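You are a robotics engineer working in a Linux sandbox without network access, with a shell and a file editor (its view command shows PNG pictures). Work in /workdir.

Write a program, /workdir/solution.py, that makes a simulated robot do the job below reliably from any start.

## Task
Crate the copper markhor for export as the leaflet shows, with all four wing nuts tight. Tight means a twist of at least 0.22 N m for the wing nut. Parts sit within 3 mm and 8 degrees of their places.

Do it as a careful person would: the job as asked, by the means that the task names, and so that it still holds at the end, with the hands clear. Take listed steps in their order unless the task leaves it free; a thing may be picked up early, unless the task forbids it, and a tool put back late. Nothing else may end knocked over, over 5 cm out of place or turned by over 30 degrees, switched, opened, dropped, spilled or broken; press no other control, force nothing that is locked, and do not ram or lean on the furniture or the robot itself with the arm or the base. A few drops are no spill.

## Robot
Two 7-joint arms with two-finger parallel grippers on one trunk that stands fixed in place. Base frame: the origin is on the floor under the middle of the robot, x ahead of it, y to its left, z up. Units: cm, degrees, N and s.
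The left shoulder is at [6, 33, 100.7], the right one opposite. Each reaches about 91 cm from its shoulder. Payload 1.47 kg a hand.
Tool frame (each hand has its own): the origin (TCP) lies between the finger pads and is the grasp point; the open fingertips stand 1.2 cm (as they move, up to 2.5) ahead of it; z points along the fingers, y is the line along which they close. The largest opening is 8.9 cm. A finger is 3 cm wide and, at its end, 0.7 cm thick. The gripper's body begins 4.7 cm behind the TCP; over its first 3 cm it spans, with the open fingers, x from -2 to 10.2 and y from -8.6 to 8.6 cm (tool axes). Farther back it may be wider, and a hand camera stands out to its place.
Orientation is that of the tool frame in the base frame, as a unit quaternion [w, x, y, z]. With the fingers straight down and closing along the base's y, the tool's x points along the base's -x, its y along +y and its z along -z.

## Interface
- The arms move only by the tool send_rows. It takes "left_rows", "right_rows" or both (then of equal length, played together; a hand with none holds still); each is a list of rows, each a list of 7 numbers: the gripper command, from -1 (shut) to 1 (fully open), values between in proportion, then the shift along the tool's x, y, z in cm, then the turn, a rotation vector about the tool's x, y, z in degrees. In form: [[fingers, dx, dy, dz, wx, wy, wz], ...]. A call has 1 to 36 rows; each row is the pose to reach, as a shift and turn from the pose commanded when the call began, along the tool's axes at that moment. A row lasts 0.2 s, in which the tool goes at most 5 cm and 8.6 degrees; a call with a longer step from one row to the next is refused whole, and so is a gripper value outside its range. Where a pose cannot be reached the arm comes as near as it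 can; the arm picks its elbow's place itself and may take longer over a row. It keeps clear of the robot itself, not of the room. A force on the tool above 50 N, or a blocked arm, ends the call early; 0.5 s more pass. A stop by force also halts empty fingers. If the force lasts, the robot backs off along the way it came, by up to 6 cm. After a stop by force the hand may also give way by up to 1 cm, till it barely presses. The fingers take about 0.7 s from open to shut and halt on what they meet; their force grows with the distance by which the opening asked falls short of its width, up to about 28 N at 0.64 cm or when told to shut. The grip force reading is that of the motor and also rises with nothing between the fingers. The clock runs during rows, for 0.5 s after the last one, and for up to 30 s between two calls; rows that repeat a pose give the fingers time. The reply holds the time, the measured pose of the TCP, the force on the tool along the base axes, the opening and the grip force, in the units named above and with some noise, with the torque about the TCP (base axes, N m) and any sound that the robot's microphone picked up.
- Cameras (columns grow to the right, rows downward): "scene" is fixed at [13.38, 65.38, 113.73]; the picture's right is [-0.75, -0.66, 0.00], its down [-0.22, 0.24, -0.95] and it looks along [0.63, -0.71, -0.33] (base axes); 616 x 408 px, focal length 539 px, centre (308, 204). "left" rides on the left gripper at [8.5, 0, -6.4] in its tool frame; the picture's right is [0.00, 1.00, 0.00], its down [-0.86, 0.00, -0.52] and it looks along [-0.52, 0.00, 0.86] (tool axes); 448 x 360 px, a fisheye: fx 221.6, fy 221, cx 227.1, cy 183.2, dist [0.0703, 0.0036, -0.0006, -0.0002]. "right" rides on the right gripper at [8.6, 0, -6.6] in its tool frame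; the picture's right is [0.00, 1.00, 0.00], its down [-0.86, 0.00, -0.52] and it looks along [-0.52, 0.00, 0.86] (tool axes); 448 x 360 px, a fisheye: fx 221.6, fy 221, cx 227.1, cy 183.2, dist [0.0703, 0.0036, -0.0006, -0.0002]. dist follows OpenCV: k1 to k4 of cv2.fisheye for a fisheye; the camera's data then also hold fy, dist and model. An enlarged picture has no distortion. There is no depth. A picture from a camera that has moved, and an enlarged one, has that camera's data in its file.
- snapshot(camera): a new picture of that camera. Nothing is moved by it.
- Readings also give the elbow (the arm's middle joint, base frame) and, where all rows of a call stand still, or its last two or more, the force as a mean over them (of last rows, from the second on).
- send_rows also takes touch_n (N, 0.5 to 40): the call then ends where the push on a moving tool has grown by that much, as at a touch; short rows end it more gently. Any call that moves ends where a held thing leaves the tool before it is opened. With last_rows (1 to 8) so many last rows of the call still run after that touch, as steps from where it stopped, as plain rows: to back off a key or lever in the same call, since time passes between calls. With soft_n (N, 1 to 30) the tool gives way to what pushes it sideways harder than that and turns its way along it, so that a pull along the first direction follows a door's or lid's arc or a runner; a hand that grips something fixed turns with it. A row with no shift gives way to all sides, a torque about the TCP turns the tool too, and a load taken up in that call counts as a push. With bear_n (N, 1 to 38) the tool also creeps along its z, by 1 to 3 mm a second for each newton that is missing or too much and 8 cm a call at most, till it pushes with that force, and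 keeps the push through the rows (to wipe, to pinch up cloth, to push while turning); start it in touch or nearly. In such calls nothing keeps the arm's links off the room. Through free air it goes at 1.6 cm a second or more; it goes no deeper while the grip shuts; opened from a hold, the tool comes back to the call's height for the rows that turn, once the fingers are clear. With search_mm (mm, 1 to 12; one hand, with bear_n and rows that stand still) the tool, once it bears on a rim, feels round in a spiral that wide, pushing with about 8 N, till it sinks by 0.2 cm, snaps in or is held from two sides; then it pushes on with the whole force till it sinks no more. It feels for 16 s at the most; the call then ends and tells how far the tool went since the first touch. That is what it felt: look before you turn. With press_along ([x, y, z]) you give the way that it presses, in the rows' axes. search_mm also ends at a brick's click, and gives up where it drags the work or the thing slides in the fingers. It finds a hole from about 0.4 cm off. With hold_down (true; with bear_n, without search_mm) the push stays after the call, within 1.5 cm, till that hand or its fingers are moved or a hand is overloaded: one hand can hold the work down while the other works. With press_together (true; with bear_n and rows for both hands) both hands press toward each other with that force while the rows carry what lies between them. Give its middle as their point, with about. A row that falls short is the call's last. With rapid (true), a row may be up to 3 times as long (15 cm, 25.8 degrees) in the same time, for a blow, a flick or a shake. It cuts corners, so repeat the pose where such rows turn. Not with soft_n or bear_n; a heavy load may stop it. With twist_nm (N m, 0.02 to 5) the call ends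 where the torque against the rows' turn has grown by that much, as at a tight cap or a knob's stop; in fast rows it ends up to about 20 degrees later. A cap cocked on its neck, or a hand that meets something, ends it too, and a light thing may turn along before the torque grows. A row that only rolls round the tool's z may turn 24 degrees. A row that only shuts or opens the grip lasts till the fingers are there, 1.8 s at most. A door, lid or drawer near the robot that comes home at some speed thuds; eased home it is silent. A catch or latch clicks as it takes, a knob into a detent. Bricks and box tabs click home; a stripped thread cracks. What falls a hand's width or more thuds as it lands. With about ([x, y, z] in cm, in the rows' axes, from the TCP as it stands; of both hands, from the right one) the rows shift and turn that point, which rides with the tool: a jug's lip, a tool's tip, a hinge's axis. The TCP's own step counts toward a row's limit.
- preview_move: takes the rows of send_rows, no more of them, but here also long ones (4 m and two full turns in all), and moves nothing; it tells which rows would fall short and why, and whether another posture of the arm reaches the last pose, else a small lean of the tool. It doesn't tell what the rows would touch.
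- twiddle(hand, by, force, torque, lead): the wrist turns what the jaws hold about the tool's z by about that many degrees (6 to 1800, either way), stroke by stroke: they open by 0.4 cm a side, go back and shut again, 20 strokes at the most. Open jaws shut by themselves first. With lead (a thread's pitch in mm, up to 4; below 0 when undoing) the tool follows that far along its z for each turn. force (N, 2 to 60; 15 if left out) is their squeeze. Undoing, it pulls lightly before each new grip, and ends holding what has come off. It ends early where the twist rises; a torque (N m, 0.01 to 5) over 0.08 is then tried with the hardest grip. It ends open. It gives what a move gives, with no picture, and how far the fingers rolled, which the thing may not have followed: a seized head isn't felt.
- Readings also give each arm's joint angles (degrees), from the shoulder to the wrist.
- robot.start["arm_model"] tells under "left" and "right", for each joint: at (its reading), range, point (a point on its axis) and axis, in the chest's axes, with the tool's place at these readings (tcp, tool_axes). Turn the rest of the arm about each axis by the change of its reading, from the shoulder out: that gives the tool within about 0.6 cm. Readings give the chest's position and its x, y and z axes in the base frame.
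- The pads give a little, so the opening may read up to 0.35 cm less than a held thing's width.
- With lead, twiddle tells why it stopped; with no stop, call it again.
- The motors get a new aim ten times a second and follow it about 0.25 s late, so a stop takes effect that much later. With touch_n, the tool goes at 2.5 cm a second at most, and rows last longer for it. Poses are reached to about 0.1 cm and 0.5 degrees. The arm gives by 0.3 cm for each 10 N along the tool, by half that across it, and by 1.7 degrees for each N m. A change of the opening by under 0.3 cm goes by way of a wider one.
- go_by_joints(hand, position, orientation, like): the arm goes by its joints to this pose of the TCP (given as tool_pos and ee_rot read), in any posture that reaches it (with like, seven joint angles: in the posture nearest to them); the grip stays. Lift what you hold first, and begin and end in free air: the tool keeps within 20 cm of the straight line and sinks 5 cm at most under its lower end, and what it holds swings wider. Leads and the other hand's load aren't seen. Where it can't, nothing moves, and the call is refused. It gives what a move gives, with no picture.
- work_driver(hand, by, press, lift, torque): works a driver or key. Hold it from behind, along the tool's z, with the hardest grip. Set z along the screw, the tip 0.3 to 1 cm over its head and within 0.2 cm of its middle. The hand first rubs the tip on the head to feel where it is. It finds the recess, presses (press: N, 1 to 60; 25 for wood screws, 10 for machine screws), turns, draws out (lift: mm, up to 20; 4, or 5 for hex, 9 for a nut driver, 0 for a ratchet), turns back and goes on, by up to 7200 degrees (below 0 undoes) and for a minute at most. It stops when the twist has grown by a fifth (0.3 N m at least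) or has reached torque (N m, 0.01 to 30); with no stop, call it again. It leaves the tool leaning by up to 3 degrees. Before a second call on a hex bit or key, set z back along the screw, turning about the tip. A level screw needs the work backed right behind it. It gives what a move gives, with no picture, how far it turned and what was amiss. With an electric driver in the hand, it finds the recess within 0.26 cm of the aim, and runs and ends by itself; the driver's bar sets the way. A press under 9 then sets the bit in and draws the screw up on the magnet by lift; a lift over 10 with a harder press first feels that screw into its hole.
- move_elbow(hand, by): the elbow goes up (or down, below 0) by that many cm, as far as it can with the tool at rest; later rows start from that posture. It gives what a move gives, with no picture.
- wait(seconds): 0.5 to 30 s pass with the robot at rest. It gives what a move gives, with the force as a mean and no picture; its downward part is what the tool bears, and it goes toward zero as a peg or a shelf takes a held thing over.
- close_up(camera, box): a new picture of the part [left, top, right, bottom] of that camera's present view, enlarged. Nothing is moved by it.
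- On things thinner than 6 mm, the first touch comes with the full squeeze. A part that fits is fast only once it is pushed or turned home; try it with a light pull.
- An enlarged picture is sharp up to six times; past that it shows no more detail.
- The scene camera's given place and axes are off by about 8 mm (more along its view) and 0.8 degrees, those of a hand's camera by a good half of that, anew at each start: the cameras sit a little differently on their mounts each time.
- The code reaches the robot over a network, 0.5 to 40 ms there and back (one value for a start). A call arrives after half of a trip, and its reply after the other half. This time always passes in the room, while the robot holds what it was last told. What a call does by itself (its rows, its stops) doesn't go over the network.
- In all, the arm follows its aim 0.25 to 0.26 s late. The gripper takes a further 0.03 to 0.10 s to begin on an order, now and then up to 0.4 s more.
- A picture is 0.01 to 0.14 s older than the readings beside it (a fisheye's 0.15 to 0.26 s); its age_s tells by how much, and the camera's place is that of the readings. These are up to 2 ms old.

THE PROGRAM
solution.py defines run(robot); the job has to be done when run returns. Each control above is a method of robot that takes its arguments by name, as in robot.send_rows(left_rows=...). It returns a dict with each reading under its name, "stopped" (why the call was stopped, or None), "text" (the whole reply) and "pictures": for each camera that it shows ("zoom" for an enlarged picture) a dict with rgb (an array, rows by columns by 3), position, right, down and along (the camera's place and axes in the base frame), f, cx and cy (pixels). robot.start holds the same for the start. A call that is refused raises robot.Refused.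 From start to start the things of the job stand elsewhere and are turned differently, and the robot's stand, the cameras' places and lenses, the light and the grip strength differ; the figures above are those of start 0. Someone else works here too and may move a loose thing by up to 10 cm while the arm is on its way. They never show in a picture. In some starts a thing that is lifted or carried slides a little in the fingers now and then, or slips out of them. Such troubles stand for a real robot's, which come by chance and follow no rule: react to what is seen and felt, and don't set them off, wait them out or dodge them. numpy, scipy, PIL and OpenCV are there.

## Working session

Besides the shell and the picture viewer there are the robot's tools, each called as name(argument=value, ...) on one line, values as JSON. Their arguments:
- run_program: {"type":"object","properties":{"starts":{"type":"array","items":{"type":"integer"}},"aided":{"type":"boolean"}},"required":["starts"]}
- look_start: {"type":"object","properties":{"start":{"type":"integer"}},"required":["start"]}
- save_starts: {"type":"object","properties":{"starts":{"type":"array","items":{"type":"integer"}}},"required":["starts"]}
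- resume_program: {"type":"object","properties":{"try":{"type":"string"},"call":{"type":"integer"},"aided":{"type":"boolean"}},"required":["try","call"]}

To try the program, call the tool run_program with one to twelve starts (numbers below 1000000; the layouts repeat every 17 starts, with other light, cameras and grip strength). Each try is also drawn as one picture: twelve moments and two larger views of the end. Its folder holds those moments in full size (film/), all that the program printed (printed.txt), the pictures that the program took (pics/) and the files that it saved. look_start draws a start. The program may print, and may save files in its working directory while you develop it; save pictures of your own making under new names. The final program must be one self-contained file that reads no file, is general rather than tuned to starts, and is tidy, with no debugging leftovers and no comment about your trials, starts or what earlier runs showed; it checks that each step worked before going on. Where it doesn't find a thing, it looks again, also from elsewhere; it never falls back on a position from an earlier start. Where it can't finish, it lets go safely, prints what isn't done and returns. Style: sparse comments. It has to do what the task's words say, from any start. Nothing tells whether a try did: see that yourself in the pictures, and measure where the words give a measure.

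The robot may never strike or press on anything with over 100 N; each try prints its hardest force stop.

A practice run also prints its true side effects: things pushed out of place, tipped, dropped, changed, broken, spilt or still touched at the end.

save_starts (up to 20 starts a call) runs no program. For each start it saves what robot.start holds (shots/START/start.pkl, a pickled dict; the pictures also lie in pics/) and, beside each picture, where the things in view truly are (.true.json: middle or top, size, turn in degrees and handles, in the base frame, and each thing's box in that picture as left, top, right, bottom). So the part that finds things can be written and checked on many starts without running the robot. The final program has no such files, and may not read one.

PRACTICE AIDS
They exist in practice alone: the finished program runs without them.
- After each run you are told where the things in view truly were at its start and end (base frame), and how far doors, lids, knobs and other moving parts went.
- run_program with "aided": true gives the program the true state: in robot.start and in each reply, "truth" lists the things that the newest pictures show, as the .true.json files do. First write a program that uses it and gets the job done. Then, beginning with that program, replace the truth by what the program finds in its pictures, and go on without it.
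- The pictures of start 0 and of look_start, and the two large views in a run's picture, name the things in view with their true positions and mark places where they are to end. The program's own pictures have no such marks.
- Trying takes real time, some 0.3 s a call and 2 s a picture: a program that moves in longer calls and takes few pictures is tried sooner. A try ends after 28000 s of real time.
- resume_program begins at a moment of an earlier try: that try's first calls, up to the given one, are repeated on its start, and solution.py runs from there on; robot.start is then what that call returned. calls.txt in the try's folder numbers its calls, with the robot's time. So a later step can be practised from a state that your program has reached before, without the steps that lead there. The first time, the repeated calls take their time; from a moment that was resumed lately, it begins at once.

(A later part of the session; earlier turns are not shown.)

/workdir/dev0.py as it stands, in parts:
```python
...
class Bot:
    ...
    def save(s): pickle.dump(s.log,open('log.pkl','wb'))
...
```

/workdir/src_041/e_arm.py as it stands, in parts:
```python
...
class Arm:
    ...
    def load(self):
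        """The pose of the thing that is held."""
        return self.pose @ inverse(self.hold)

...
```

View /workdir/tmp/m402.png

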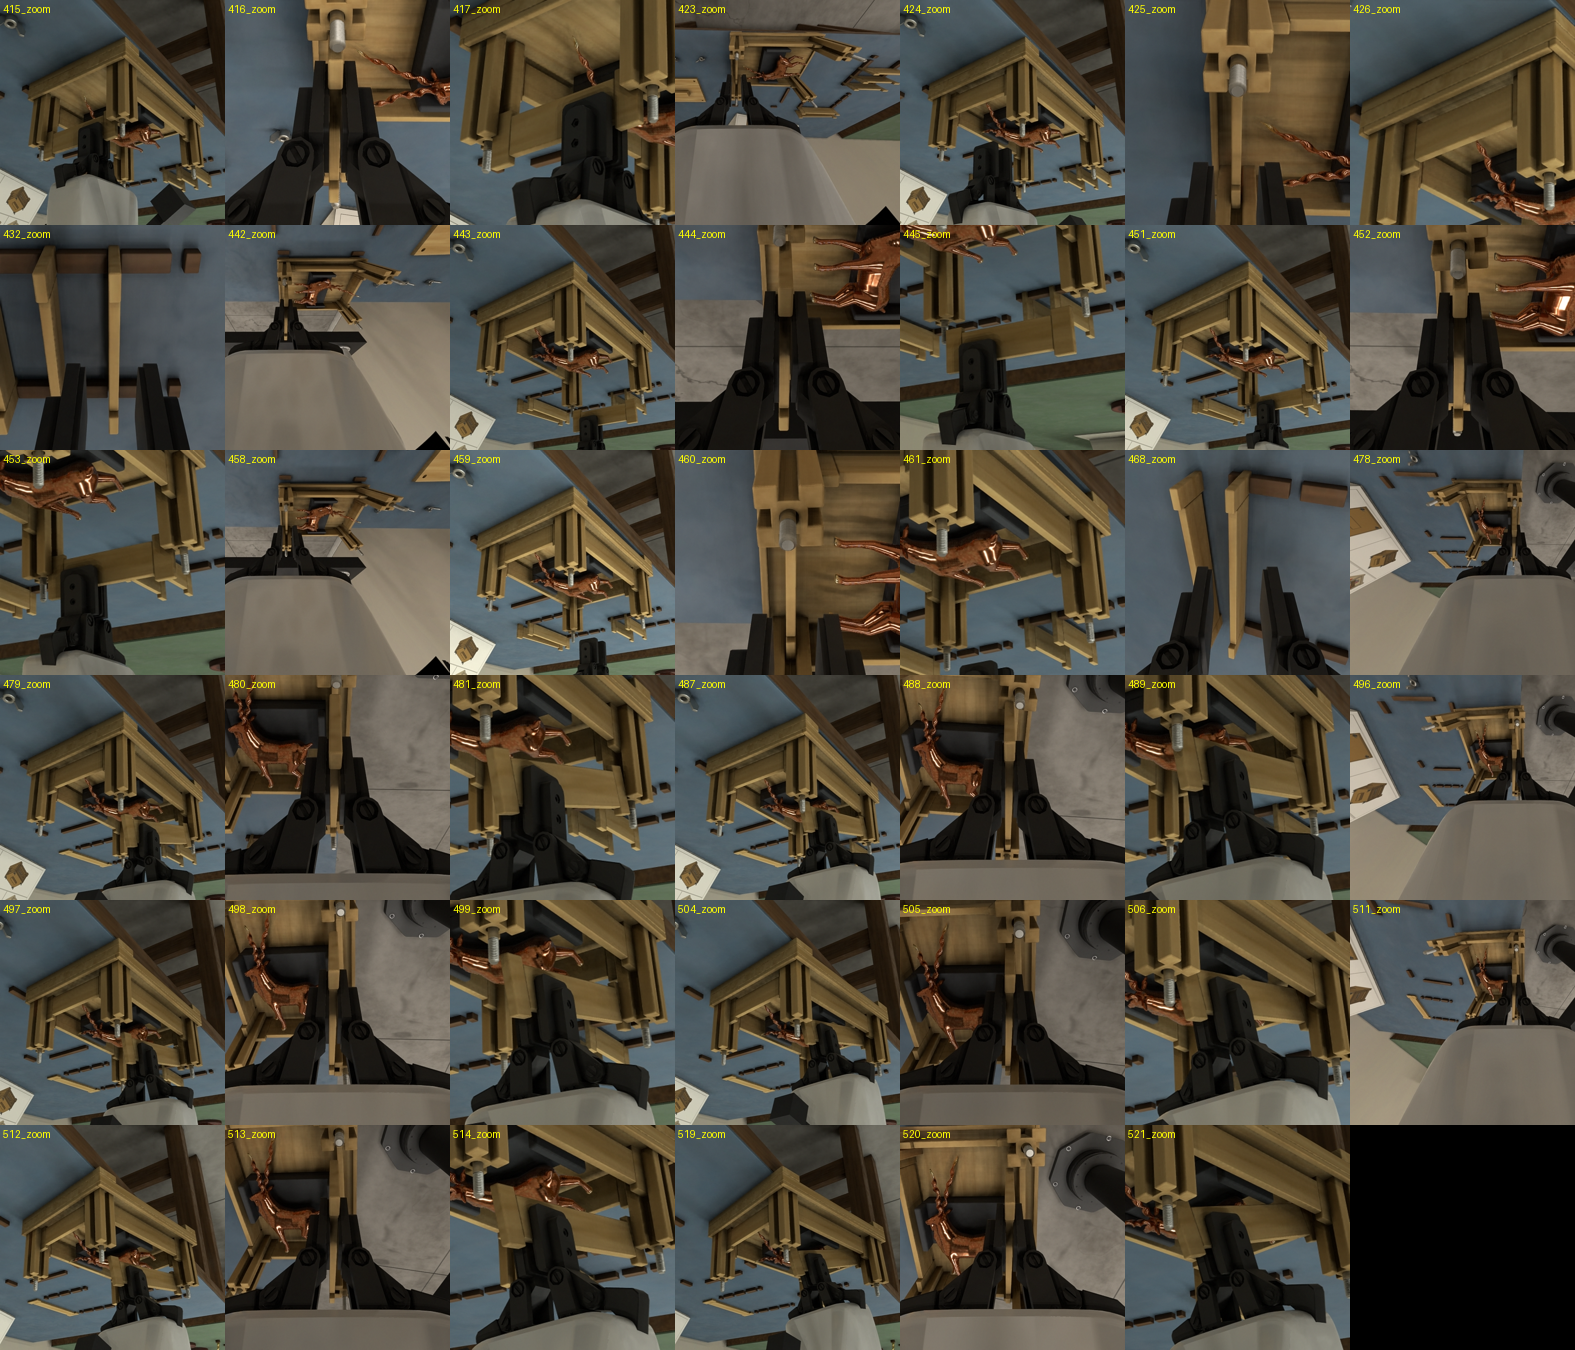

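```bash
cd /workdir && cat src/f_bench.py
```

```text
# ---------------------------------------------------------------- finding things

MARKHOR_REST = pose((0, 0, 2.0)) @ inverse(pose(turn=(5.66, 3.03, 0)))
MARKHOR_OVER = pose((0, 0, 1.9), (0, 180, 0)) @ pose(turn=(8.6, -2.3, 0))
COUNTS = {"lid": 1, "foam": 1, "markhor": 1, "post": 4, "long slat": 4, "short slat": 4, "wing nut": 4}
LEAST_SCORE = {"pallet": 0.25, "lid": 0.3, "foam": 0.3, "markhor": 0.5, "post": 0.3, "long slat": 0.48,
               "short slat": 0.5, "wing nut": 0.27}
CLEAR_SHARE = dict.fromkeys(COUNTS, 0.7) | {"markhor": 0.47, "foam": 0.55, "lid": 0.55, "wing nut": 0.75}
CELL = {"wing nut": 0.1, "lid": 0.3, "markhor": 0.25}
STANDPOINTS = (-0.45, 0.2), (0.35, 0.2), (0, -0.45), (0, 0.7), (-0.7, -0.5), (0.6, -0.5)
FREE = 0.6, 0.6, 0.6, 8, 8, 8
NUT_SLACK = 0.3, 0.15, 0.08, 1, 2, 10
TABLE_DEPTH = -27.5, 21


def level_slack(T):
    """The freedom of a thing that rests on something, in its own axes."""
    R = abs(T[:3, :3].T)
    return np.r_[R @ (0.6, 0.6, 0.05), R @ (0, 0, 5)]


def standing(kind):
    return MARKHOR_REST if kind == "markhor" else np.eye(4)


def ways_to_lie(kind):
    """Poses in which a part may end after a fall: on the table, on other things or leaning on them."""
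    floors = {"foam": (0, FLOOR), "markhor": (0, FLOOR, 3.6), "post": (0, FLOOR), "lid": (0, 1.2, LID_TOP),
              "wing nut": (0, LID_TOP)}.get(kind, (0, FLOOR, FLOOR + TIER))
    fallen = {"post": [((0, 90, 0), floor) for floor in (0, 2.4, 4)] + [((0, 60, 0), 0)],
              "markhor": [(turn_of(MARKHOR_OVER), floor + 0.2) for floor in floors],
              "wing nut": [((tilt, 0, 0), floor) for tilt in (90, 122) for floor in floors]}.get(kind, [])
    if "slat" in kind:
        fallen = [((90, 0, 0), floor) for floor in (0, 0.9, 2.4, 3.7, 6.5)] + [((45, 0, 0), 0), ((89, 10, -10), 0)]
    return [lifted(standing(kind), floor) for floor in floors] + [SHAPES[kind].resting(*way) for way in fallen]


class Bench:
    """What stands where, and the looking that finds it out."""

    def __init__(self, robot):
        self.rig = Rig(robot)
        self.left, self.right = self.rig.arms["left"], self.rig.arms["right"]
        self.table = self.crate = self.home = self.bias = None
        self.loose, self.built = [], []

    def other(self, arm):
        return self.right if arm is self.left else self.left

    def nearer_arm(self, point):
        return min(self.left, self.right, key=lambda arm: norm(arm.shoulder[:2] - point[:2]))

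    def things(self, but=None):
        for thing in self.built:
            thing.pose = self.crate @ thing.place
        return [t for t in (Thing("pallet", self.crate), *self.built, *self.loose) if t is not but]

    def fitted(self, kind):
        return [thing for thing in self.built if thing.kind == kind]

    def missing(self, kind):
        return COUNTS[kind] - sum(t.kind == kind for t in self.things())

    def screens(self, near, but=None):
        return [(t.shape.boxes, t.pose) for t in self.things(but) if apart(t.pose, near) < 22]

    def aloft(self, arm, T):
        """The pose, raised so that the hand is clear of everything on the table."""
        lowest = apply(T, corners_of(hand_boxes(OPEN)))[:, 2].min()
        return arm.reachable(lifted(T, max(self.table + 17 - lowest, 0)))

    def rise(self, arm):
        high = self.aloft(arm, arm.pose)
        for _ in range(8):
            if high[2, 3] < arm.pose[2, 3] + 1:
                return
            if arm.go(high):
                break
        arm.arrived(high)

    def park(self, arm):
        """Out of the way, with the hand's camera on the middle of the table."""
        rest = moved(pointing(125 * arm.sign, -35), arm.shoulder + [32, 0, 0])
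        if apart(arm.pose, rest) > 2 and not arm.held:
            if self.table:
                self.rise(arm)
            arm.swing(rest)
            arm.jaws(OPEN)

    def fly(self, arm, goal, opening=OPEN):
        """Takes the empty hand to the pose, by way of free air."""
        self.rise(arm)
        high = self.aloft(arm, goal)
        arm.swing(high)
        arm.jaws(opening)
        if apart(high, goal) > 0.1:
            arm.travel(goal)

    def look(self, arm, point, distance, azimuth=0, tilt=31, lean=0):
        self.park(self.other(arm))
        self.fly(arm, self.aloft(arm, arm.viewpoint(point, distance, azimuth, tilt, lean)) if self.built else
                 arm.reachable(arm.viewpoint(point, distance, azimuth, tilt, lean)))
        self.rig.rest()

    def find_pallet(self):
        """Finds the pallet and the table's height."""
        self.park(self.left)
        arm, views = self.right, []
        for x, y in (66, -12), (54, 2), (74, -28), (70, 10):
            arm.swing(moved(pointing(0, 31), (x, y, arm.shoulder[2])))
            self.rig.rest()
            views.append(arm.camera.take())
            if len(views) < 2:
                continue
            chart = Chart(views, (72, -4), (26, 30), 0.3)
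            found = [next(chart.candidates("pallet", flat(z=z), 1)) for z in arm.shoulder[2] - np.arange(21, 33, 1.5)]
            score, T = max(found, key=lambda one: one[0])
            note("pallet", score, T)  #D
            if score > LEAST_SCORE["pallet"]:
                self.table, self.crate = T[2, 3], flat(*T[:3, 3], wrap(yaw_of(T), 180))
                return
        raise Trouble("the pallet was not found")

    def calibrate(self, arm):
        """Learns from the pallet how the hand's camera sits, and its colours; gives the pallet's pose."""
        pallet, views = SHAPES["pallet"], []
        for azimuth, tilt, lean in (0, 31, 0), (0, 52, 0), (-50, 35, 0), (50, 20, -22), (-20, 45, 15), (25, 40, 0):
            self.look(arm, apply(self.crate, (0, 0, 3)), 28, arm.sign * azimuth, tilt, arm.sign * lean)
            views.append(arm.camera.take(apply(self.crate, 0.8 * pallet.corners)))
            if len(views) < 4:
                continue
            arm.camera.error, T = np.eye(4), self.crate
            for reach in 1.3, 0.4:
                T, shares = fit(pallet, T, views, (1, 1, 1, 0, 0, 2), reach, mount=(0.6, 0.6, 1, 0.6, 0.6, 0.6))
            note("calibrate", arm.side, T, shares, arm.camera.error)  #D
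            if shares.mean() > 0.75:
                deck = apply(T, np.dstack([*np.mgrid[-4:5, -6:7], np.full((9, 13), FLOOR)]))
                colour = np.median(views[0].sample(views[0].pixels(deck)).reshape(-1, 3), 0)
                arm.camera.gain = arm.camera.gain * np.float32([185, 158, 98]) / colour
                return T
        raise Trouble(f"the {arm.side} camera could not be set up on the pallet")

    def overlaps(self, thing, axes=3):
        """Whether the thing would lie in a known one or, with two axes, over it."""
        inner = apply(thing.pose, thing.shape.inner)
        gaps = np.min([other.gap(inner, axes) for other in self.things(thing)], 0)
        twin = any(t.kind == thing.kind == "wing nut" and norm(t.middle - thing.middle) < 2 for t in self.things(thing))
        return twin or np.mean(gaps < (0.2 if axes == 3 else 0.5)) > 0.3

    def possible(self, thing):
        """Whether the thing could lie so: on the table or on something, and in nothing."""
        hull = apply(thing.pose, thing.shape.hull[:, :3])
        height = (hull[:, 2] - thing.shape.hull[:, 3]).min() - self.table
        if height < -0.6 or not TABLE_DEPTH[0] < apply(inverse(self.home), thing.middle)[0] < TABLE_DEPTH[1]:
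            return False
        borne = height < 1.3 or any(other.gap(hull).min() < 1 for other in self.things(thing))
        return borne and not self.overlaps(thing)

    def overview(self, arm, middle, half, standpoints, zoom=False):
        area, views = [(middle[0] + i * half[0], middle[1] + j * half[1], self.table) for i in SIGNS for j in SIGNS], []
        for dx, dy in standpoints:
            self.look(arm, (middle[0] + dx * half[0], middle[1] + arm.sign * dy * half[1], self.table), 36)
            views.append(arm.camera.take(area if zoom else None))
        return views

    def survey(self, arm, kinds, middle, half):
        """Adds the parts of these kinds that stand in the area."""
        views = []
        for standpoints in STANDPOINTS[:3], STANDPOINTS[3:]:
            if any(self.missing(kind) for kind in kinds):
                views += self.overview(arm, middle, half, standpoints)
            for kind in filter(self.missing, kinds):
                chart = Chart(views, middle, half, CELL.get(kind, 0.15))
                for score, T in chart.candidates(kind, lifted(standing(kind), self.table), 18):
                    thing = Thing(kind, T)
                    if score > LEAST_SCORE[kind] and self.missing(kind) and not self.overlaps(thing, 2):
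                        thing.pose, shares = fit(thing.shape, T, views, level_slack(T), 0.4)
                        note("found", kind, score, shares.mean(), thing.pose)  #D
                        if shares.mean() > (0.3 if kind == "wing nut" else 0.36):
                            self.loose.append(thing)

    def guesses(self, views, kind, middle, half, hints):
        """Unknown parts of the kind that the views may show, however they lie, with their worth; the best first."""
        screens = [(thing.shape.boxes, thing.pose) for thing in self.things() if thing not in self.loose]
        chart, found = Chart(views, middle[:2], half, CELL.get(kind, 0.15), screens), []
        things = [Thing(kind, hint.pose, True) for hint in hints if hint.kind == kind]
        for rest in ways_to_lie(kind):
            likely = (Thing(kind, T, True) for score, T in chart.candidates(kind, lifted(rest, self.table), 50)
                      if score > LEAST_SCORE[kind] / 3)
            things += itertools.islice(filter(self.possible, likely), 3)
        for thing in things:
            screens = self.screens(thing.pose)
            thing.pose, shares = fit(thing.shape, thing.pose, views, FREE, 0.7, screens)
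            if len(shares) > 1 and self.possible(thing):
                purity = np.mean([view.purity(thing.shape, thing.pose, screens) for view in views])
                found.append((shares.mean() * min(purity + 0.3, 1), thing))
        return sorted(found, key=lambda guess: -guess[0])

    def worth_needed(self, guess):
        """Among other wooden parts a false post or slat finds edges too."""
        if guess.kind not in ("post", "long slat", "short slat"):
            return CLEAR_SHARE[guess.kind]
        hull = apply(guess.pose, guess.shape.hull[:, :3])
        near = [thing for thing in self.things() if np.mean(thing.gap(hull) < 1.5) > 0.1]
        return max([0.7 if thing in self.loose else 0.8 for thing in near], default=0.6)

    def examine(self, arm, guess):
        """Looks closely where a part seems to be, and adds what is there."""
        middle, views = guess.middle, []
        radius = norm(np.ptp(guess.shape.bounds, axis=0)) / 2 + 1.5
        for azimuth, tilt, lean in (0, 31, 0), (0, 58, 0), (35, 35, 22):
            self.look(arm, middle, 27, arm.bearing(middle) + arm.sign * azimuth, tilt, arm.sign * lean)
            views.append(arm.camera.take(middle + radius * np.r_[np.eye(3), -np.eye(3)]))
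        found = self.guesses(views, guess.kind, middle, (radius + 2,) * 2, [guess])
        if guess.kind == "wing nut":
            fits = [fit(CLOSE_NUT, nut.pose, views, FREE, 0.4, self.screens(nut.pose)) for _, nut in found[:4]]
            found = [(shares.mean(), Thing(guess.kind, T, True)) for T, shares in fits if len(shares) > 1]
        if found:
            worth, thing = max(found, key=lambda one: one[0])
            note("examine", thing.kind, worth, thing.middle, tilt_of(thing.pose))  #D
            [show(view, thing.kind, thing.pose, tag=str(k)) for k, view in enumerate(views[:2])]  #D
            if worth > self.worth_needed(thing):
                self.loose.append(thing)

    def hunt(self, point, hints=()):
        """Looks round the point for what has moved or is missing."""
        arm, half = self.nearer_arm(point), (18, 18)
        views = self.overview(arm, point, half, STANDPOINTS[:3], zoom=True)
        for thing in [t for t in self.loose if norm(t.middle[:2] - point[:2]) < 16]:
            screens = self.screens(thing.pose, thing)
            if fit(thing.shape, thing.pose, views, level_slack(thing.pose), 0.4, screens)[1].max() < 0.5:
                note("gone", thing.kind, thing.middle)  #D
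                self.loose.remove(thing)
                hints = [*hints, thing]
        for kind in filter(self.missing, COUNTS):
            seen = []
            for worth, guess in self.guesses(views, kind, point, half, hints):
                fresh = all(norm(guess.middle - middle) > 2 for middle in seen) and not self.overlaps(guess)
                if worth > 0.3 and fresh and len(seen) < 3 + self.missing(kind) and self.missing(kind):
                    note("guess", kind, worth, guess.middle, tilt_of(guess.pose))  #D
                    seen.append(guess.middle)
                    self.examine(arm, guess)

    def check(self, arm, thing):
        """Measures a loose part from where the hand is, and so sees that it is still there."""
        self.rig.rest()
        view = arm.camera.take(apply(thing.pose, thing.shape.corners))
        screens = self.screens(thing.pose, thing)
        T, (share,) = fit(thing.shape, thing.pose, [view], level_slack(thing.pose), 0.6, screens)
        note("check", thing.kind, share, inverse(thing.pose) @ T)  #D
        show(view, thing.kind, T)  #D
        if share < 0.8 * CLEAR_SHARE[thing.kind]:
            raise Trouble(f"the {thing.kind} is not where it was")
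        if thing.kind == "wing nut" and thing.upright:
            T, share = trace(CLOSE_NUT, T, view, (0.2, 0.2, 0, 0, 0, 5), screens)
            note("traced", share, inverse(thing.pose) @ T)  #D
        thing.pose = T

    def fit_crate(self, arm, slack, before=None, bias=np.eye(4)):
        shape = SHAPES["pallet"]
        for thing in self.built:
            if thing.kind not in ("markhor", "wing nut"):
                shape = shape.joined(thing.shape, thing.place, seen=thing.kind in ("post", "lid"))
        view = arm.camera.take(apply(self.crate, shape.corners))
        view.given = bias @ view.given
        screens = [(before.shape.boxes, before.pose)] if before else []
        T, share = refit(shape, self.crate, [view], slack, 0.55, screens)
        note("crate", arm.side, share, T)  #D
        show(view, shape, T, screens)  #D
        if share < (0.34 if before else 0.42):
            raise Trouble("the crate is not where it was")
        return T

    def level(self, T):
        """The crate's pose as it stands on the table."""
        return flat(*T[:2, 3], np.clip(T[2, 3], self.table - 0.12, self.table + 0.12), yaw_of(T))

    def look_at_crate(self, arm):
        """Measures the crate from above, where it may also have moved or sit on something."""
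        middle = apply(self.crate, (0, 0, 4))
        self.look(arm, middle, 28, tilt=38)
        try:
            T = self.fit_crate(arm, (0.5, 0.5, 0.3, 1, 1, 2))
        except Trouble:
            chart = Chart(self.overview(arm, middle, (20, 20), STANDPOINTS[:3]), middle[:2], (22, 22), 0.3)
            kind, place = ("lid", flat(0, 0, LID_SEAT, 90)) if self.fitted("lid") else ("pallet", np.eye(4))
            T = next(chart.candidates(kind, lifted(place, self.table), 1))[1] @ inverse(place)
            yaw = yaw_of(self.crate)
            self.crate = flat(*T[:3, 3], yaw + wrap(yaw_of(T) - yaw, 180))
            self.look(arm, apply(self.crate, (0, 0, 4)), 28, tilt=38)
            T = self.fit_crate(arm, (0.5, 0.5, 0.3, 1, 1, 2))
        self.crate = T
        if SHAPES["pallet"].misfit(T, self.level(T))[2] < 0.35:
            self.crate = self.level(T)
            self.measure_crate(arm)

    def measure_crate(self, arm, before=None):
        self.crate = self.level(self.fit_crate(arm, (0.5, 0.5, 0.1, 0, 0, 2), before))

    def watch(self, arm, before=None):
        """Measures the crate from both hands, and so how their cameras differ."""
        self.measure_crate(arm, before)
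        self.bias = self.crate @ inverse(self.fit_crate(self.other(arm), (0.5,) * 6, before))

    def both_views(self, arm, thing, close):
        """Pictures of a part at the crate from both hands. From close by, only the parked one sees the crate whole."""
        self.rig.rest()
        if close:
            self.crate = self.fit_crate(self.other(arm), (0.5, 0.5, 0, 0, 0, 2), thing, self.bias)
        else:
            self.watch(arm, thing)
        views = [hand.camera.take(apply(thing.pose, thing.shape.corners)) for hand in (arm, self.other(arm))]
        views[1].given = self.bias @ views[1].given
        return views

    def find_rod(self, view, rod, nut):
        """Makes the crate agree with where the view, past the nut, shows this rod."""
        screens = [(nut.shape.boxes + [-0.12, 0.12], nut.pose)]
        T, share = trace(ROD, rod, view, (0.25, 0.25, 0, 0, 0, 0), screens)
        note("rod", share, (T - rod)[:3, 3])  #D
        show(view, ROD, T, screens, "rod")  #D
        if share > 0.6:
            self.crate = moved(self.crate, (T - rod)[:3, 3])

    def sight(self, thing, views, slack, others=(), least=0.7):
        """Measures a part at the crate; tells whether it was seen."""
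        screens, clear = self.screens(thing.pose, thing), CLEAR_SHARE[thing.kind]
        if thing.kind == "wing nut":
            T, share = trace(CLOSE_NUT, thing.pose, views[0], NUT_SLACK)
        else:
            T, share = refit(thing.shape, thing.pose, views, slack, clear, screens, others)
        note("sight", thing.kind, share, inverse(thing.pose) @ T)  #D
        [show(view, thing.kind, T, screens) for view in views]  #D
        if share > least * clear:
            thing.pose = T
        return share > least * clear
```

```bash
cd /workdir && python3 - <<'E'
from PIL import Image, ImageDraw
import glob,os,json
import numpy as np
fs=sorted(glob.glob('runs/043_start402/pics/*.png'),key=lambda f:int(os.path.basename(f).split('_')[0]))
n=lambda f:int(os.path.basename(f).split('_')[0])
for f in fs:
    if 466<=n(f)<=575:
        j=json.load(open(f[:-4]+'.json')); print(n(f),j.get('camera',''),np.round(j['position'],2),np.round(j['right'],2))
sel=[f for f in fs if n(f) in (481,489,499,506,514,521) or 522<=n(f)<=568]
print([n(f) for f in sel])
S=310;cols=5
M=Image.new('RGB',(S*cols,S*((len(sel)+cols-1)//cols)))
for k,f in enumerate(sel):
    im=Image.open(f).convert('RGB'); im.thumbnail((S,S)); im=im.point(lambda v:min(255,int(v*1.5))); ImageDraw.Draw(im).text((3,3),os.path.basename(f)[:-4],fill=(255,255,0)); M.paste(im,((k%cols)*S,(k//cols)*S))
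M.save('tmp/m402b.png')
E
```

```text
468  [79.12 11.34 89.91] [-0.94  0.   -0.34]
478  [ 51.11 -18.6   95.16] [-1.   -0.02 -0.  ]
479  [ 31.69 -41.84 101.18] [-0.82  0.57 -0.  ]
480  [ 51.11 -18.6   95.16] [-1.   -0.02 -0.  ]
481  [ 31.69 -41.84 101.18] [-0.82  0.57 -0.  ]
487  [ 31.69 -41.84 101.18] [-0.82  0.57 -0.  ]
488  [ 50.79 -16.77  94.17] [-1.   -0.03 -0.05]
489  [ 31.69 -41.84 101.18] [-0.82  0.57 -0.  ]
496  [ 50.49 -15.65  94.68] [-1.   -0.01 -0.02]
497  [ 31.69 -41.84 101.18] [-0.82  0.57 -0.  ]
498  [ 50.49 -15.65  94.68] [-1.   -0.01 -0.02]
499  [ 31.69 -41.84 101.18] [-0.82  0.57 -0.  ]
504  [ 31.69 -41.85 101.18] [-0.82  0.57 -0.  ]
505  [ 49.97 -15.12  92.57] [-0.99 -0.09 -0.05]
506  [ 31.69 -41.85 101.18] [-0.82  0.57 -0.  ]
511  [ 49.68 -15.56  94.49] [-0.99 -0.15 -0.05]
512  [ 31.69 -41.84 101.18] [-0.82  0.57 -0.  ]
513  [ 49.68 -15.56  94.49] [-0.99 -0.15 -0.05]
514  [ 31.69 -41.84 101.18] [-0.82  0.57 -0.  ]
519  [ 31.68 -41.84 101.18] [-0.82  0.57 -0.  ]
520  [ 49.39 -13.24  93.71] [-0.97 -0.23 -0.04]
521  [ 31.68 -41.84 101.18] [-0.82  0.57 -0.  ]
528  [ 48.63 -10.8   95.59] [-0.96 -0.26 -0.06]
529  [ 31.68 -41.84 101.18] [-0.82  0.57 -0.  ]
530  [ 48.63 -10.79  95.59] [-0.96 -0.26 -0.06]
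531  [ 31.68 -41.84 101.18] [-0.82  0.57 -0.  ]
538  [ 31.68 -41.84 101.18] [-0.82  0.57 -0.  ]
539  [ 48.34 -13.61  91.89] [-0.96 -0.29 -0.06]
540  [ 31.68 -41.84 101.18] [-0.82  0.57 -0.  ]
545  [ 48.51 -12.92  94.43] [-0.96 -0.27 -0.  ]
546  [ 31.69 -41.84 101.18] [-0.82  0.57 -0.  ]
547  [ 48.51 -12.92  94.43] [-0.96 -0.27 -0.  ]
548  [ 31.69 -41.84 101.18] [-0.82  0.57 -0.  ]
555  [ 31.69 -41.84 101.18] [-0.82  0.57 -0.  ]
556  [ 48.05 -13.26  93.57] [-0.93 -0.36 -0.01]
557  [ 31.69 -41.84 101.18] [-0.82  0.57 -0.  ]
570  [ 46.74  -2.67 105.58] [-0. -1.  0.]
571  [ 46.74  -2.67 105.58] [-0. -1.  0.]
574  [ 37.29  -9.   109.76] [ 0. -1. -0.]
[481, 489, 499, 506, 514, 521, 528, 529, 530, 531, 538, 539, 540, 545, 546, 547, 548, 555, 556, 557]
```

View /workdir/tmp/m402b.png

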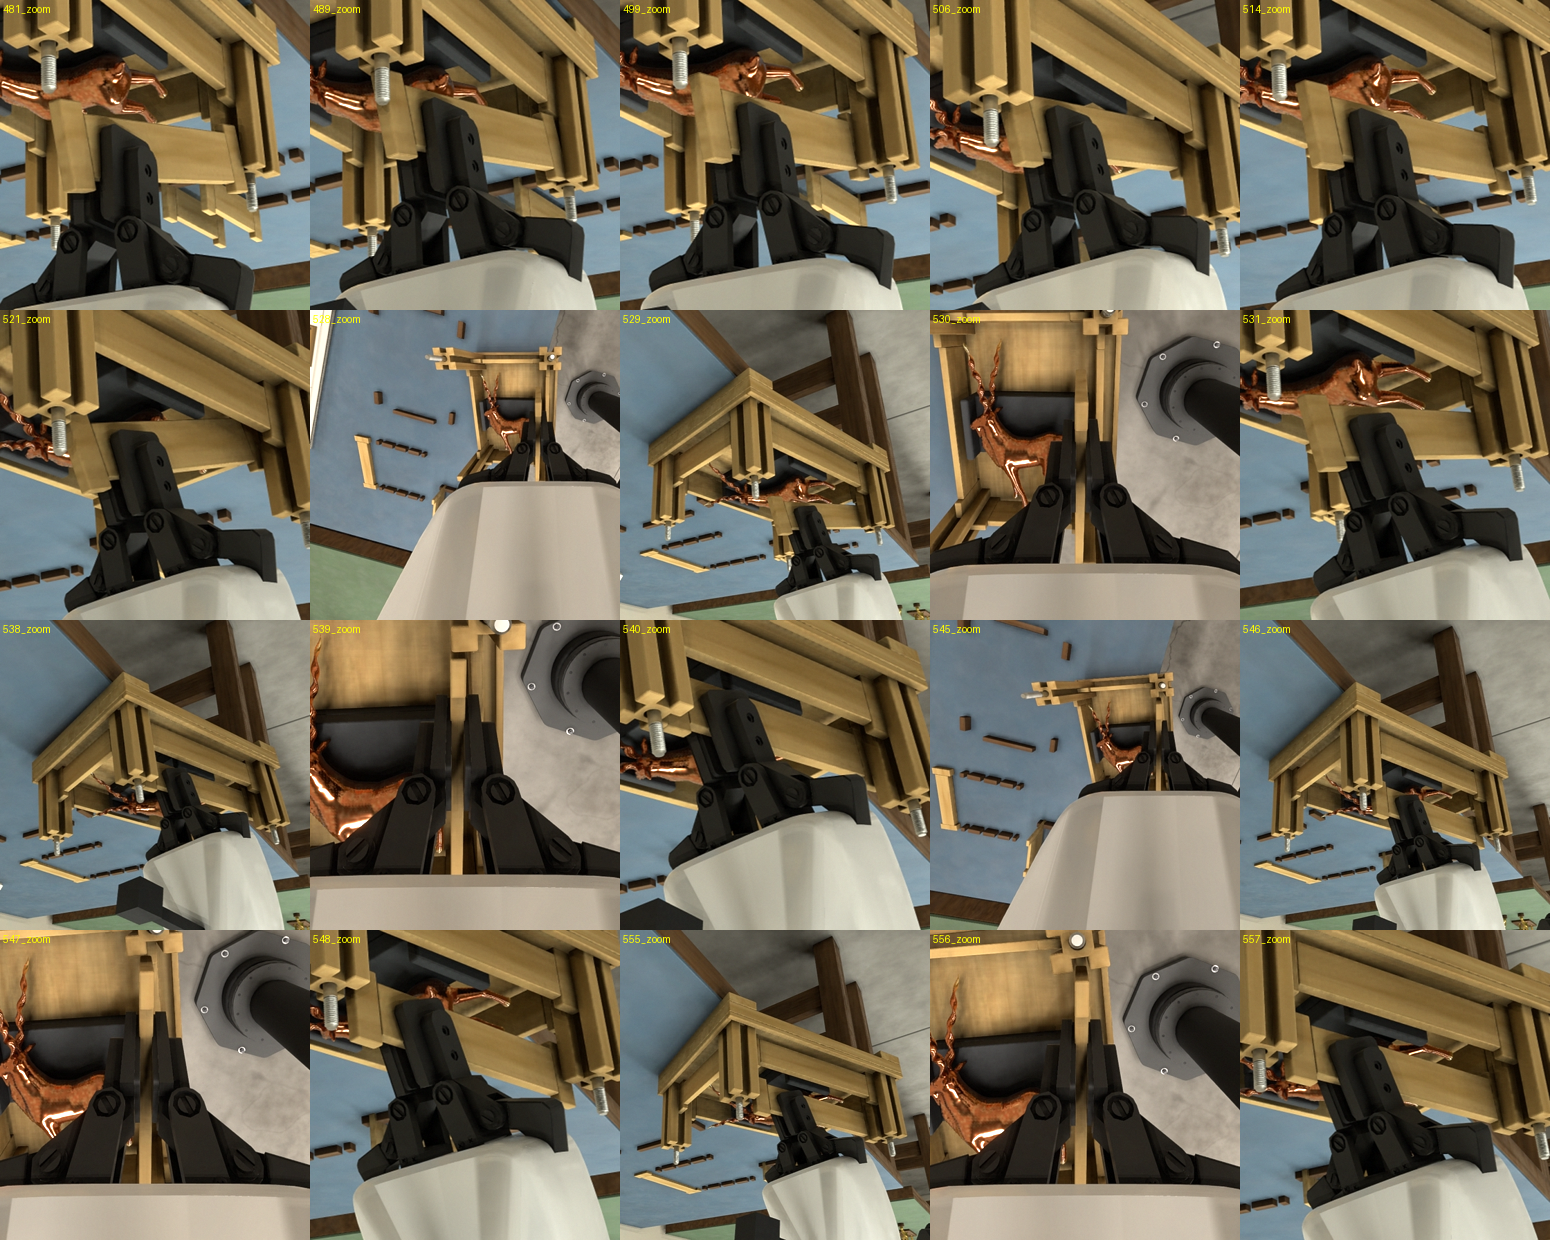

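```bash
cd /workdir; cat src/c_vision.py; cat runs/043_start402/pics/480_zoom.json; cat off.py | head -40; ls runs/043_start402/pics | grep png | sort -n | head -32 | tr '\n' ' '
```

```text
# ---------------------------------------------------------------- pictures

class View:
    """One picture. The camera's mounting error is kept apart, as it is learnt later."""

    def __init__(self, picture, camera, screens):
        self.camera, self.screens = camera, screens
        self.image = cv2.GaussianBlur(picture["rgb"].astype(np.float32), (0, 0), 0.8)
        self.given = camera_pose(picture)
        self.focal = np.array([picture["f"], picture.get("fy", picture["f"])])
        self.centre = np.array([picture["cx"], picture["cy"]]) - 0.5
        self.dist = picture.get("dist")

    @property
    def pose(self):
        return self.given @ self.camera.error

    @property
    def eye(self):
        return self.pose[:3, 3]

    def pixels(self, points, place=None):
        C = apply(inverse(self.pose if place is None else place), points)
        if self.dist is None:
            return C[..., :2] / np.maximum(C[..., 2:], 1e-3) * self.focal + self.centre
        angle = np.arctan2(norm(C[..., :2]), C[..., 2])
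        bent = angle * np.polyval([*self.dist[::-1], 1], angle ** 2)
        return unit(C[..., :2]) * bent[..., None] * self.focal + self.centre

    def shows(self, points, screens=(), border=4):
        uv = self.pixels(points)
        seen = ((uv > border) & (uv < np.array(self.image.shape[1::-1]) - 1 - border)).all(1)
        for boxes, T in [*self.screens, *screens]:
            back = inverse(T)
            seen[seen] = ~hidden(apply(back, points[seen]), apply(back, self.eye), boxes)
        return seen

    def sample(self, uv):
        uv = uv.astype(np.float32)
        rgb = cv2.remap(self.image, uv[..., 0], uv[..., 1], cv2.INTER_LINEAR, borderMode=cv2.BORDER_REPLICATE)
        return rgb * self.camera.gain

    def purity(self, shape, T, screens):
        """How much of the shape's inside has its colour."""
        points = apply(T, shape.inner)
        points = points[self.shows(points, screens)]
        return shape.colour(self.sample(self.pixels(points)[None])).mean() if len(points) else 0.5

    def agreement(self, points, ways, blur):
        """How well the picture's edges at these points run along these ways, from 0 to 1."""
        uv = self.pixels(points).astype(np.float32)
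        u, v = np.split(unit(self.pixels(points + 0.01 * ways) - uv), 2, axis=-1)
        image = cv2.GaussianBlur(self.image * self.camera.gain, (0, 0), blur) * blur / 8
        gu, gv = (cv2.remap(cv2.Sobel(image, -1, 1 - k, k), uv[..., 0], uv[..., 1], cv2.INTER_LINEAR) for k in (0, 1))
        across, lengthwise = norm(gu * v - gv * u), norm(gu * u + gv * v)
        return np.maximum(across - lengthwise, 0) / (across + lengthwise + 2)

    def match(self, shape, T, reach, screens):
        """Pairs the visible outline with the nearest clear colour steps across it."""
        local, ways = shape.outline(apply(inverse(T), self.eye))
        points = apply(T, local)
        uv = self.pixels(points)
        ways = (self.pixels(apply(T, local + 0.01 * ways)) - uv) / 0.01
        scale = self.focal[0] / norm(points - self.eye)
        keep = self.shows(points, screens) & (norm(ways) > 0.3 * scale)
        if keep.sum() < 3:
            return None
        local, uv, ways, scale = local[keep], uv[keep], unit(ways[keep]), scale[keep]
        normal = ways[:, ::-1] * [-1, 1]
        span = max(reach * np.median(scale), 2)
        steps = np.arange(-int(span) - 3, int(span) + 4)
        across = uv[:, None] + steps[:, None] * normal[:, None]
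        profile = sum(self.sample(across + k * ways[:, None]) for k in (-2, 0, 2)) / 3
        if shape.colour is copper:
            profile = 100 * copper(profile)
            slope = np.maximum(profile[:, 2:] - profile[:, :-2], 0) / 2
        else:
            slope = norm(profile[:, 2:] - profile[:, :-2]) / 2
        a, b, c = slope[:, :-2], slope[:, 1:-1], slope[:, 2:]
        offset = steps[2:-2] + 0.5 * (a - c) / np.minimum(a - 2 * b + c, -1e-6)
        peak = np.where((b >= a) & (b > c) & (abs(offset) < span), b, 0)
        expected = 0
        if reach > 0.2:
            expected, span = best_shift(b / (b + 12), uv, normal, span)[:, None], max(span / 4, 2)
        peak *= abs(offset - expected) < span
        best = np.arange(len(uv)), np.argmax(np.sqrt(peak) * np.exp(-((offset - expected) / span) ** 2), 1)
        weight = np.where(peak[best] > 2, np.minimum(peak[best] / 10, 1), 0)
        return local, uv + normal * np.where(weight > 0, offset[best], 0)[:, None], normal, scale, weight


def best_shift(strength, uv, normal, span):
    """The slide, turn and growth in the picture that lays most of the outline on edges, as offsets across it."""
    arm = uv - uv.mean(0)
    arm /= norm(arm).max()
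    modes = np.c_[normal, (arm[:, ::-1] * [-1, 1] * normal).sum(1), (arm * normal).sum(1)]
    slides, turns = np.linspace(-span, span, 2 * min(int(span), 9) + 1), np.linspace(-0.6, 0.6, 7) * span
    motions = np.stack(np.meshgrid(slides, slides, turns, turns), -1).reshape(-1, 4).astype(np.float32)
    strength = cv2.blur(strength, (int(span / 8) | 1, 1))
    middle = strength.shape[1] // 2
    some = np.arange(0, len(uv), len(uv) // 150 + 1)
    index = np.clip((motions @ modes[some].T.astype(np.float32) + (middle + 0.5)).astype(np.int32), 0, 2 * middle)
    votes = strength[some, index].mean(1) * (1 - 0.05 * (norm(motions) / span) ** 2)
    return modes @ motions[votes.argmax()]


def camera_pose(picture):
    U, _, V = np.linalg.svd(np.array([picture[k] for k in ("right", "down", "along")], float).T)
    T = pose(picture["position"])
    T[:3, :3] = U @ V
    return T


def fit(shape, T, views, slack, reach=0.5, screens=(), mount=(0,) * 6):
    """Lays the shape's edges on the pictures, from T on, within the slack (its own axes).

    Gives the pose and, for each picture that shows enough, the share of the outline that was found.
    With mount, the slack of the camera's place, the camera's error is put right as well.
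    """
    slack = np.r_[slack, mount].astype(float)
    free = np.flatnonzero(slack > 0.01)
    x = np.zeros(12)
    camera = views[0].camera
    error = camera.error
    for span in [reach, *(r for r in (0.6, 0.3) if r < reach), 0.16, 0.12, 0.1]:
        pairs = [(v, v.match(shape, T @ pose(x[:3], x[3:6]), span, screens)) for v in views]
        pairs = [(v, m) for v, m in pairs if m]
        weight = np.concatenate([m[4] for _, m in pairs] + [[]])
        if np.count_nonzero(weight) < 10:
            camera.error = error
            return T, np.zeros(1)

        def misses(x):
            camera.error = error @ pose(x[6:9], x[9:])
            now = T @ pose(x[:3], x[3:6])
            return np.concatenate([((v.pixels(apply(now, local)) - uv) * normal).sum(1) / scale
                                   for v, (local, uv, normal, scale, _) in pairs])

        start = misses(x)
        J = np.stack([(misses(x + 1e-3 * np.eye(12)[i]) - start) / 1e-3 for i in free], 1)
        step = np.zeros(len(free))
        for k in range(12):
            miss = start + J @ step
            spread = max(2.2 * np.median(abs(miss[weight > 0])), 0.025, 2 * span * 0.6 ** k)
            w = weight / (1 + (miss / spread) ** 2) ** 2 / 0.1 ** 2
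            step = -np.linalg.solve(J.T @ (J * w[:, None]) + np.diag(slack[free] ** -2),
                                    J.T @ (w * start) + x[free] / slack[free] ** 2)
        x[free] += step
        miss = misses(x)
    close = np.maximum(0.07, 0.7 / np.concatenate([m[3] for _, m in pairs]))
    counts = [len(m[0]) for _, m in pairs]
    hits = np.split((abs(miss) < close) & (weight > 0), np.cumsum(counts)[:-1])
    return T @ pose(x[:3], x[3:6]), np.array([h.mean() for h in hits if len(h) > max(counts) / 5])


def refit(shape, T, views, slack, enough, screens=(), others=()):
    """Fits from T, and while too little is found from other poses; gives the best, and its share."""
    dice = np.random.default_rng(0)
    jolts = (dice.normal(0, slack) * min(k / 2, 2) for k in range(8))
    best, shares = fit(shape, T, views, slack, 0.6, screens)
    note("   shares", shares)  #D
    share = np.sqrt(shares.min() * shares.max())
    for start in [*others, *(T @ pose(jolt[:3], jolt[3:]) for jolt in jolts)]:
        if share > enough:
            break
        start, _ = fit(shape, start, views, 2 * np.array(slack), 1.3, screens)
        found, shares = fit(shape, start, views, slack, 0.4, screens)
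        if np.sqrt(shares.min() * shares.max()) > share + 0.05:
            best, share = found, np.sqrt(shares.min() * shares.max())
    return best, share


def trace(shape, T, view, slack, screens=()):
    """For small, shiny things: tries many poses round T and closes in on the best; gives it, and its share."""
    dice, slack, x = np.random.default_rng(0), np.add(slack, 1e-6), np.zeros((1, 6))
    for spread, blur in (1, 4), (0.4, 3), (0.2, 2), (0.1, 1.5), (0.04, 1.2):
        best = T @ pose(x[0, :3], x[0, 3:])
        local, ways = shape.outline(apply(inverse(best), view.eye))
        seen = view.shows(apply(best, local), screens)
        if seen.mean() < 0.3:
            return T, 0
        x = np.r_[x, dice.choice(x, 2000) + dice.normal(0, spread * slack, (2000, 6))]
        turns = (T[:3, :3] @ Rotation.from_rotvec(np.radians(x[:, 3:])).as_matrix()).transpose(0, 2, 1)
        shares = view.agreement(local[seen] @ turns + apply(T, x[:, None, :3]), ways[seen] @ turns, blur).mean(1) / 0.6
        order = np.argsort(norm(x / slack) ** 2 / 60 - shares)
        x = x[order[:40]]
    return T @ pose(x[0, :3], x[0, 3:]), shares[order[0]]


{"position": [51.11, -18.6, 95.16], "right": [-0.9998, -0.0208, -0.0032], "down": [-0.0194, 0.8529, 0.5218], "along": [-0.0081, 0.5218, -0.8531], "f": 411.2, "cx": 216.2, "cy": 50.7, "age_s": 0.226}# offline harness: a Job without a robot, from a saved state
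import sys,pickle,glob,time
src=''.join(open(f).read() for f in sorted(glob.glob('/workdir/src/[a-h]_*.py'))); exec(src)
exec(open('/workdir/dv.py').read().split("except FileNotFoundError: pass\n")[1])
def job_at(run,n):
    class R: start=pickle.load(open(f'/workdir/runs/{run}/start.pkl','rb')); Refused=KeyError
    job=Job(R); S=pickle.load(open(f'/workdir/runs/{run}/state_{n}.pkl','rb'))
    def th(k,T,s,p):
        t=Thing(k,T,s); t.place=None if p is None else min((q for kk,q in LEAFLET if kk==k),key=lambda q:apart(q,p)); return t
    job.table,job.crate,job.home,job.bias,job.spots=[S[k] for k in('table','crate','home','bias','spots')]
    job.loose,job.built=[[th(*t) for t in S[k]] for k in('loose','built')]
    for k,(e,g,o) in S['cams'].items(): a=job.rig.arms[k]; a.camera.error,a.camera.gain,a.offset=e,g,o
    job.rig.reading=S['reading']; return job
def views(run,*ns): return [lv(f'/workdir/runs/{run}/views/{n:04d}.pkl') for n in ns]
000_left.png 000_right.png 000_scene.png 006_right.png 009_right.png 013_zoom.png 018_zoom.png 022_zoom.png 027_zoom.png 030_right.png 034_right.png 037_right.png 041_right.png 044_right.png 048_right.png 053_zoom.png 057_zoom.png 061_zoom.png 066_zoom.png 069_left.png 073_left.png 076_left.png 084_zoom.png 095_right.png 096_zoom.png 097_zoom.png 098_zoom.png 109_right.png 110_zoom.png 111_zoom.png 112_zoom.png 119_zoom.png 
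```

save_starts(starts=[402,410])

```text
shots/402: start.pkl, pics/000_scene.true.json, pics/000_right.true.json, pics/000_left.true.json
shots/410: start.pkl, pics/000_scene.true.json, pics/000_right.true.json, pics/000_left.true.json
```

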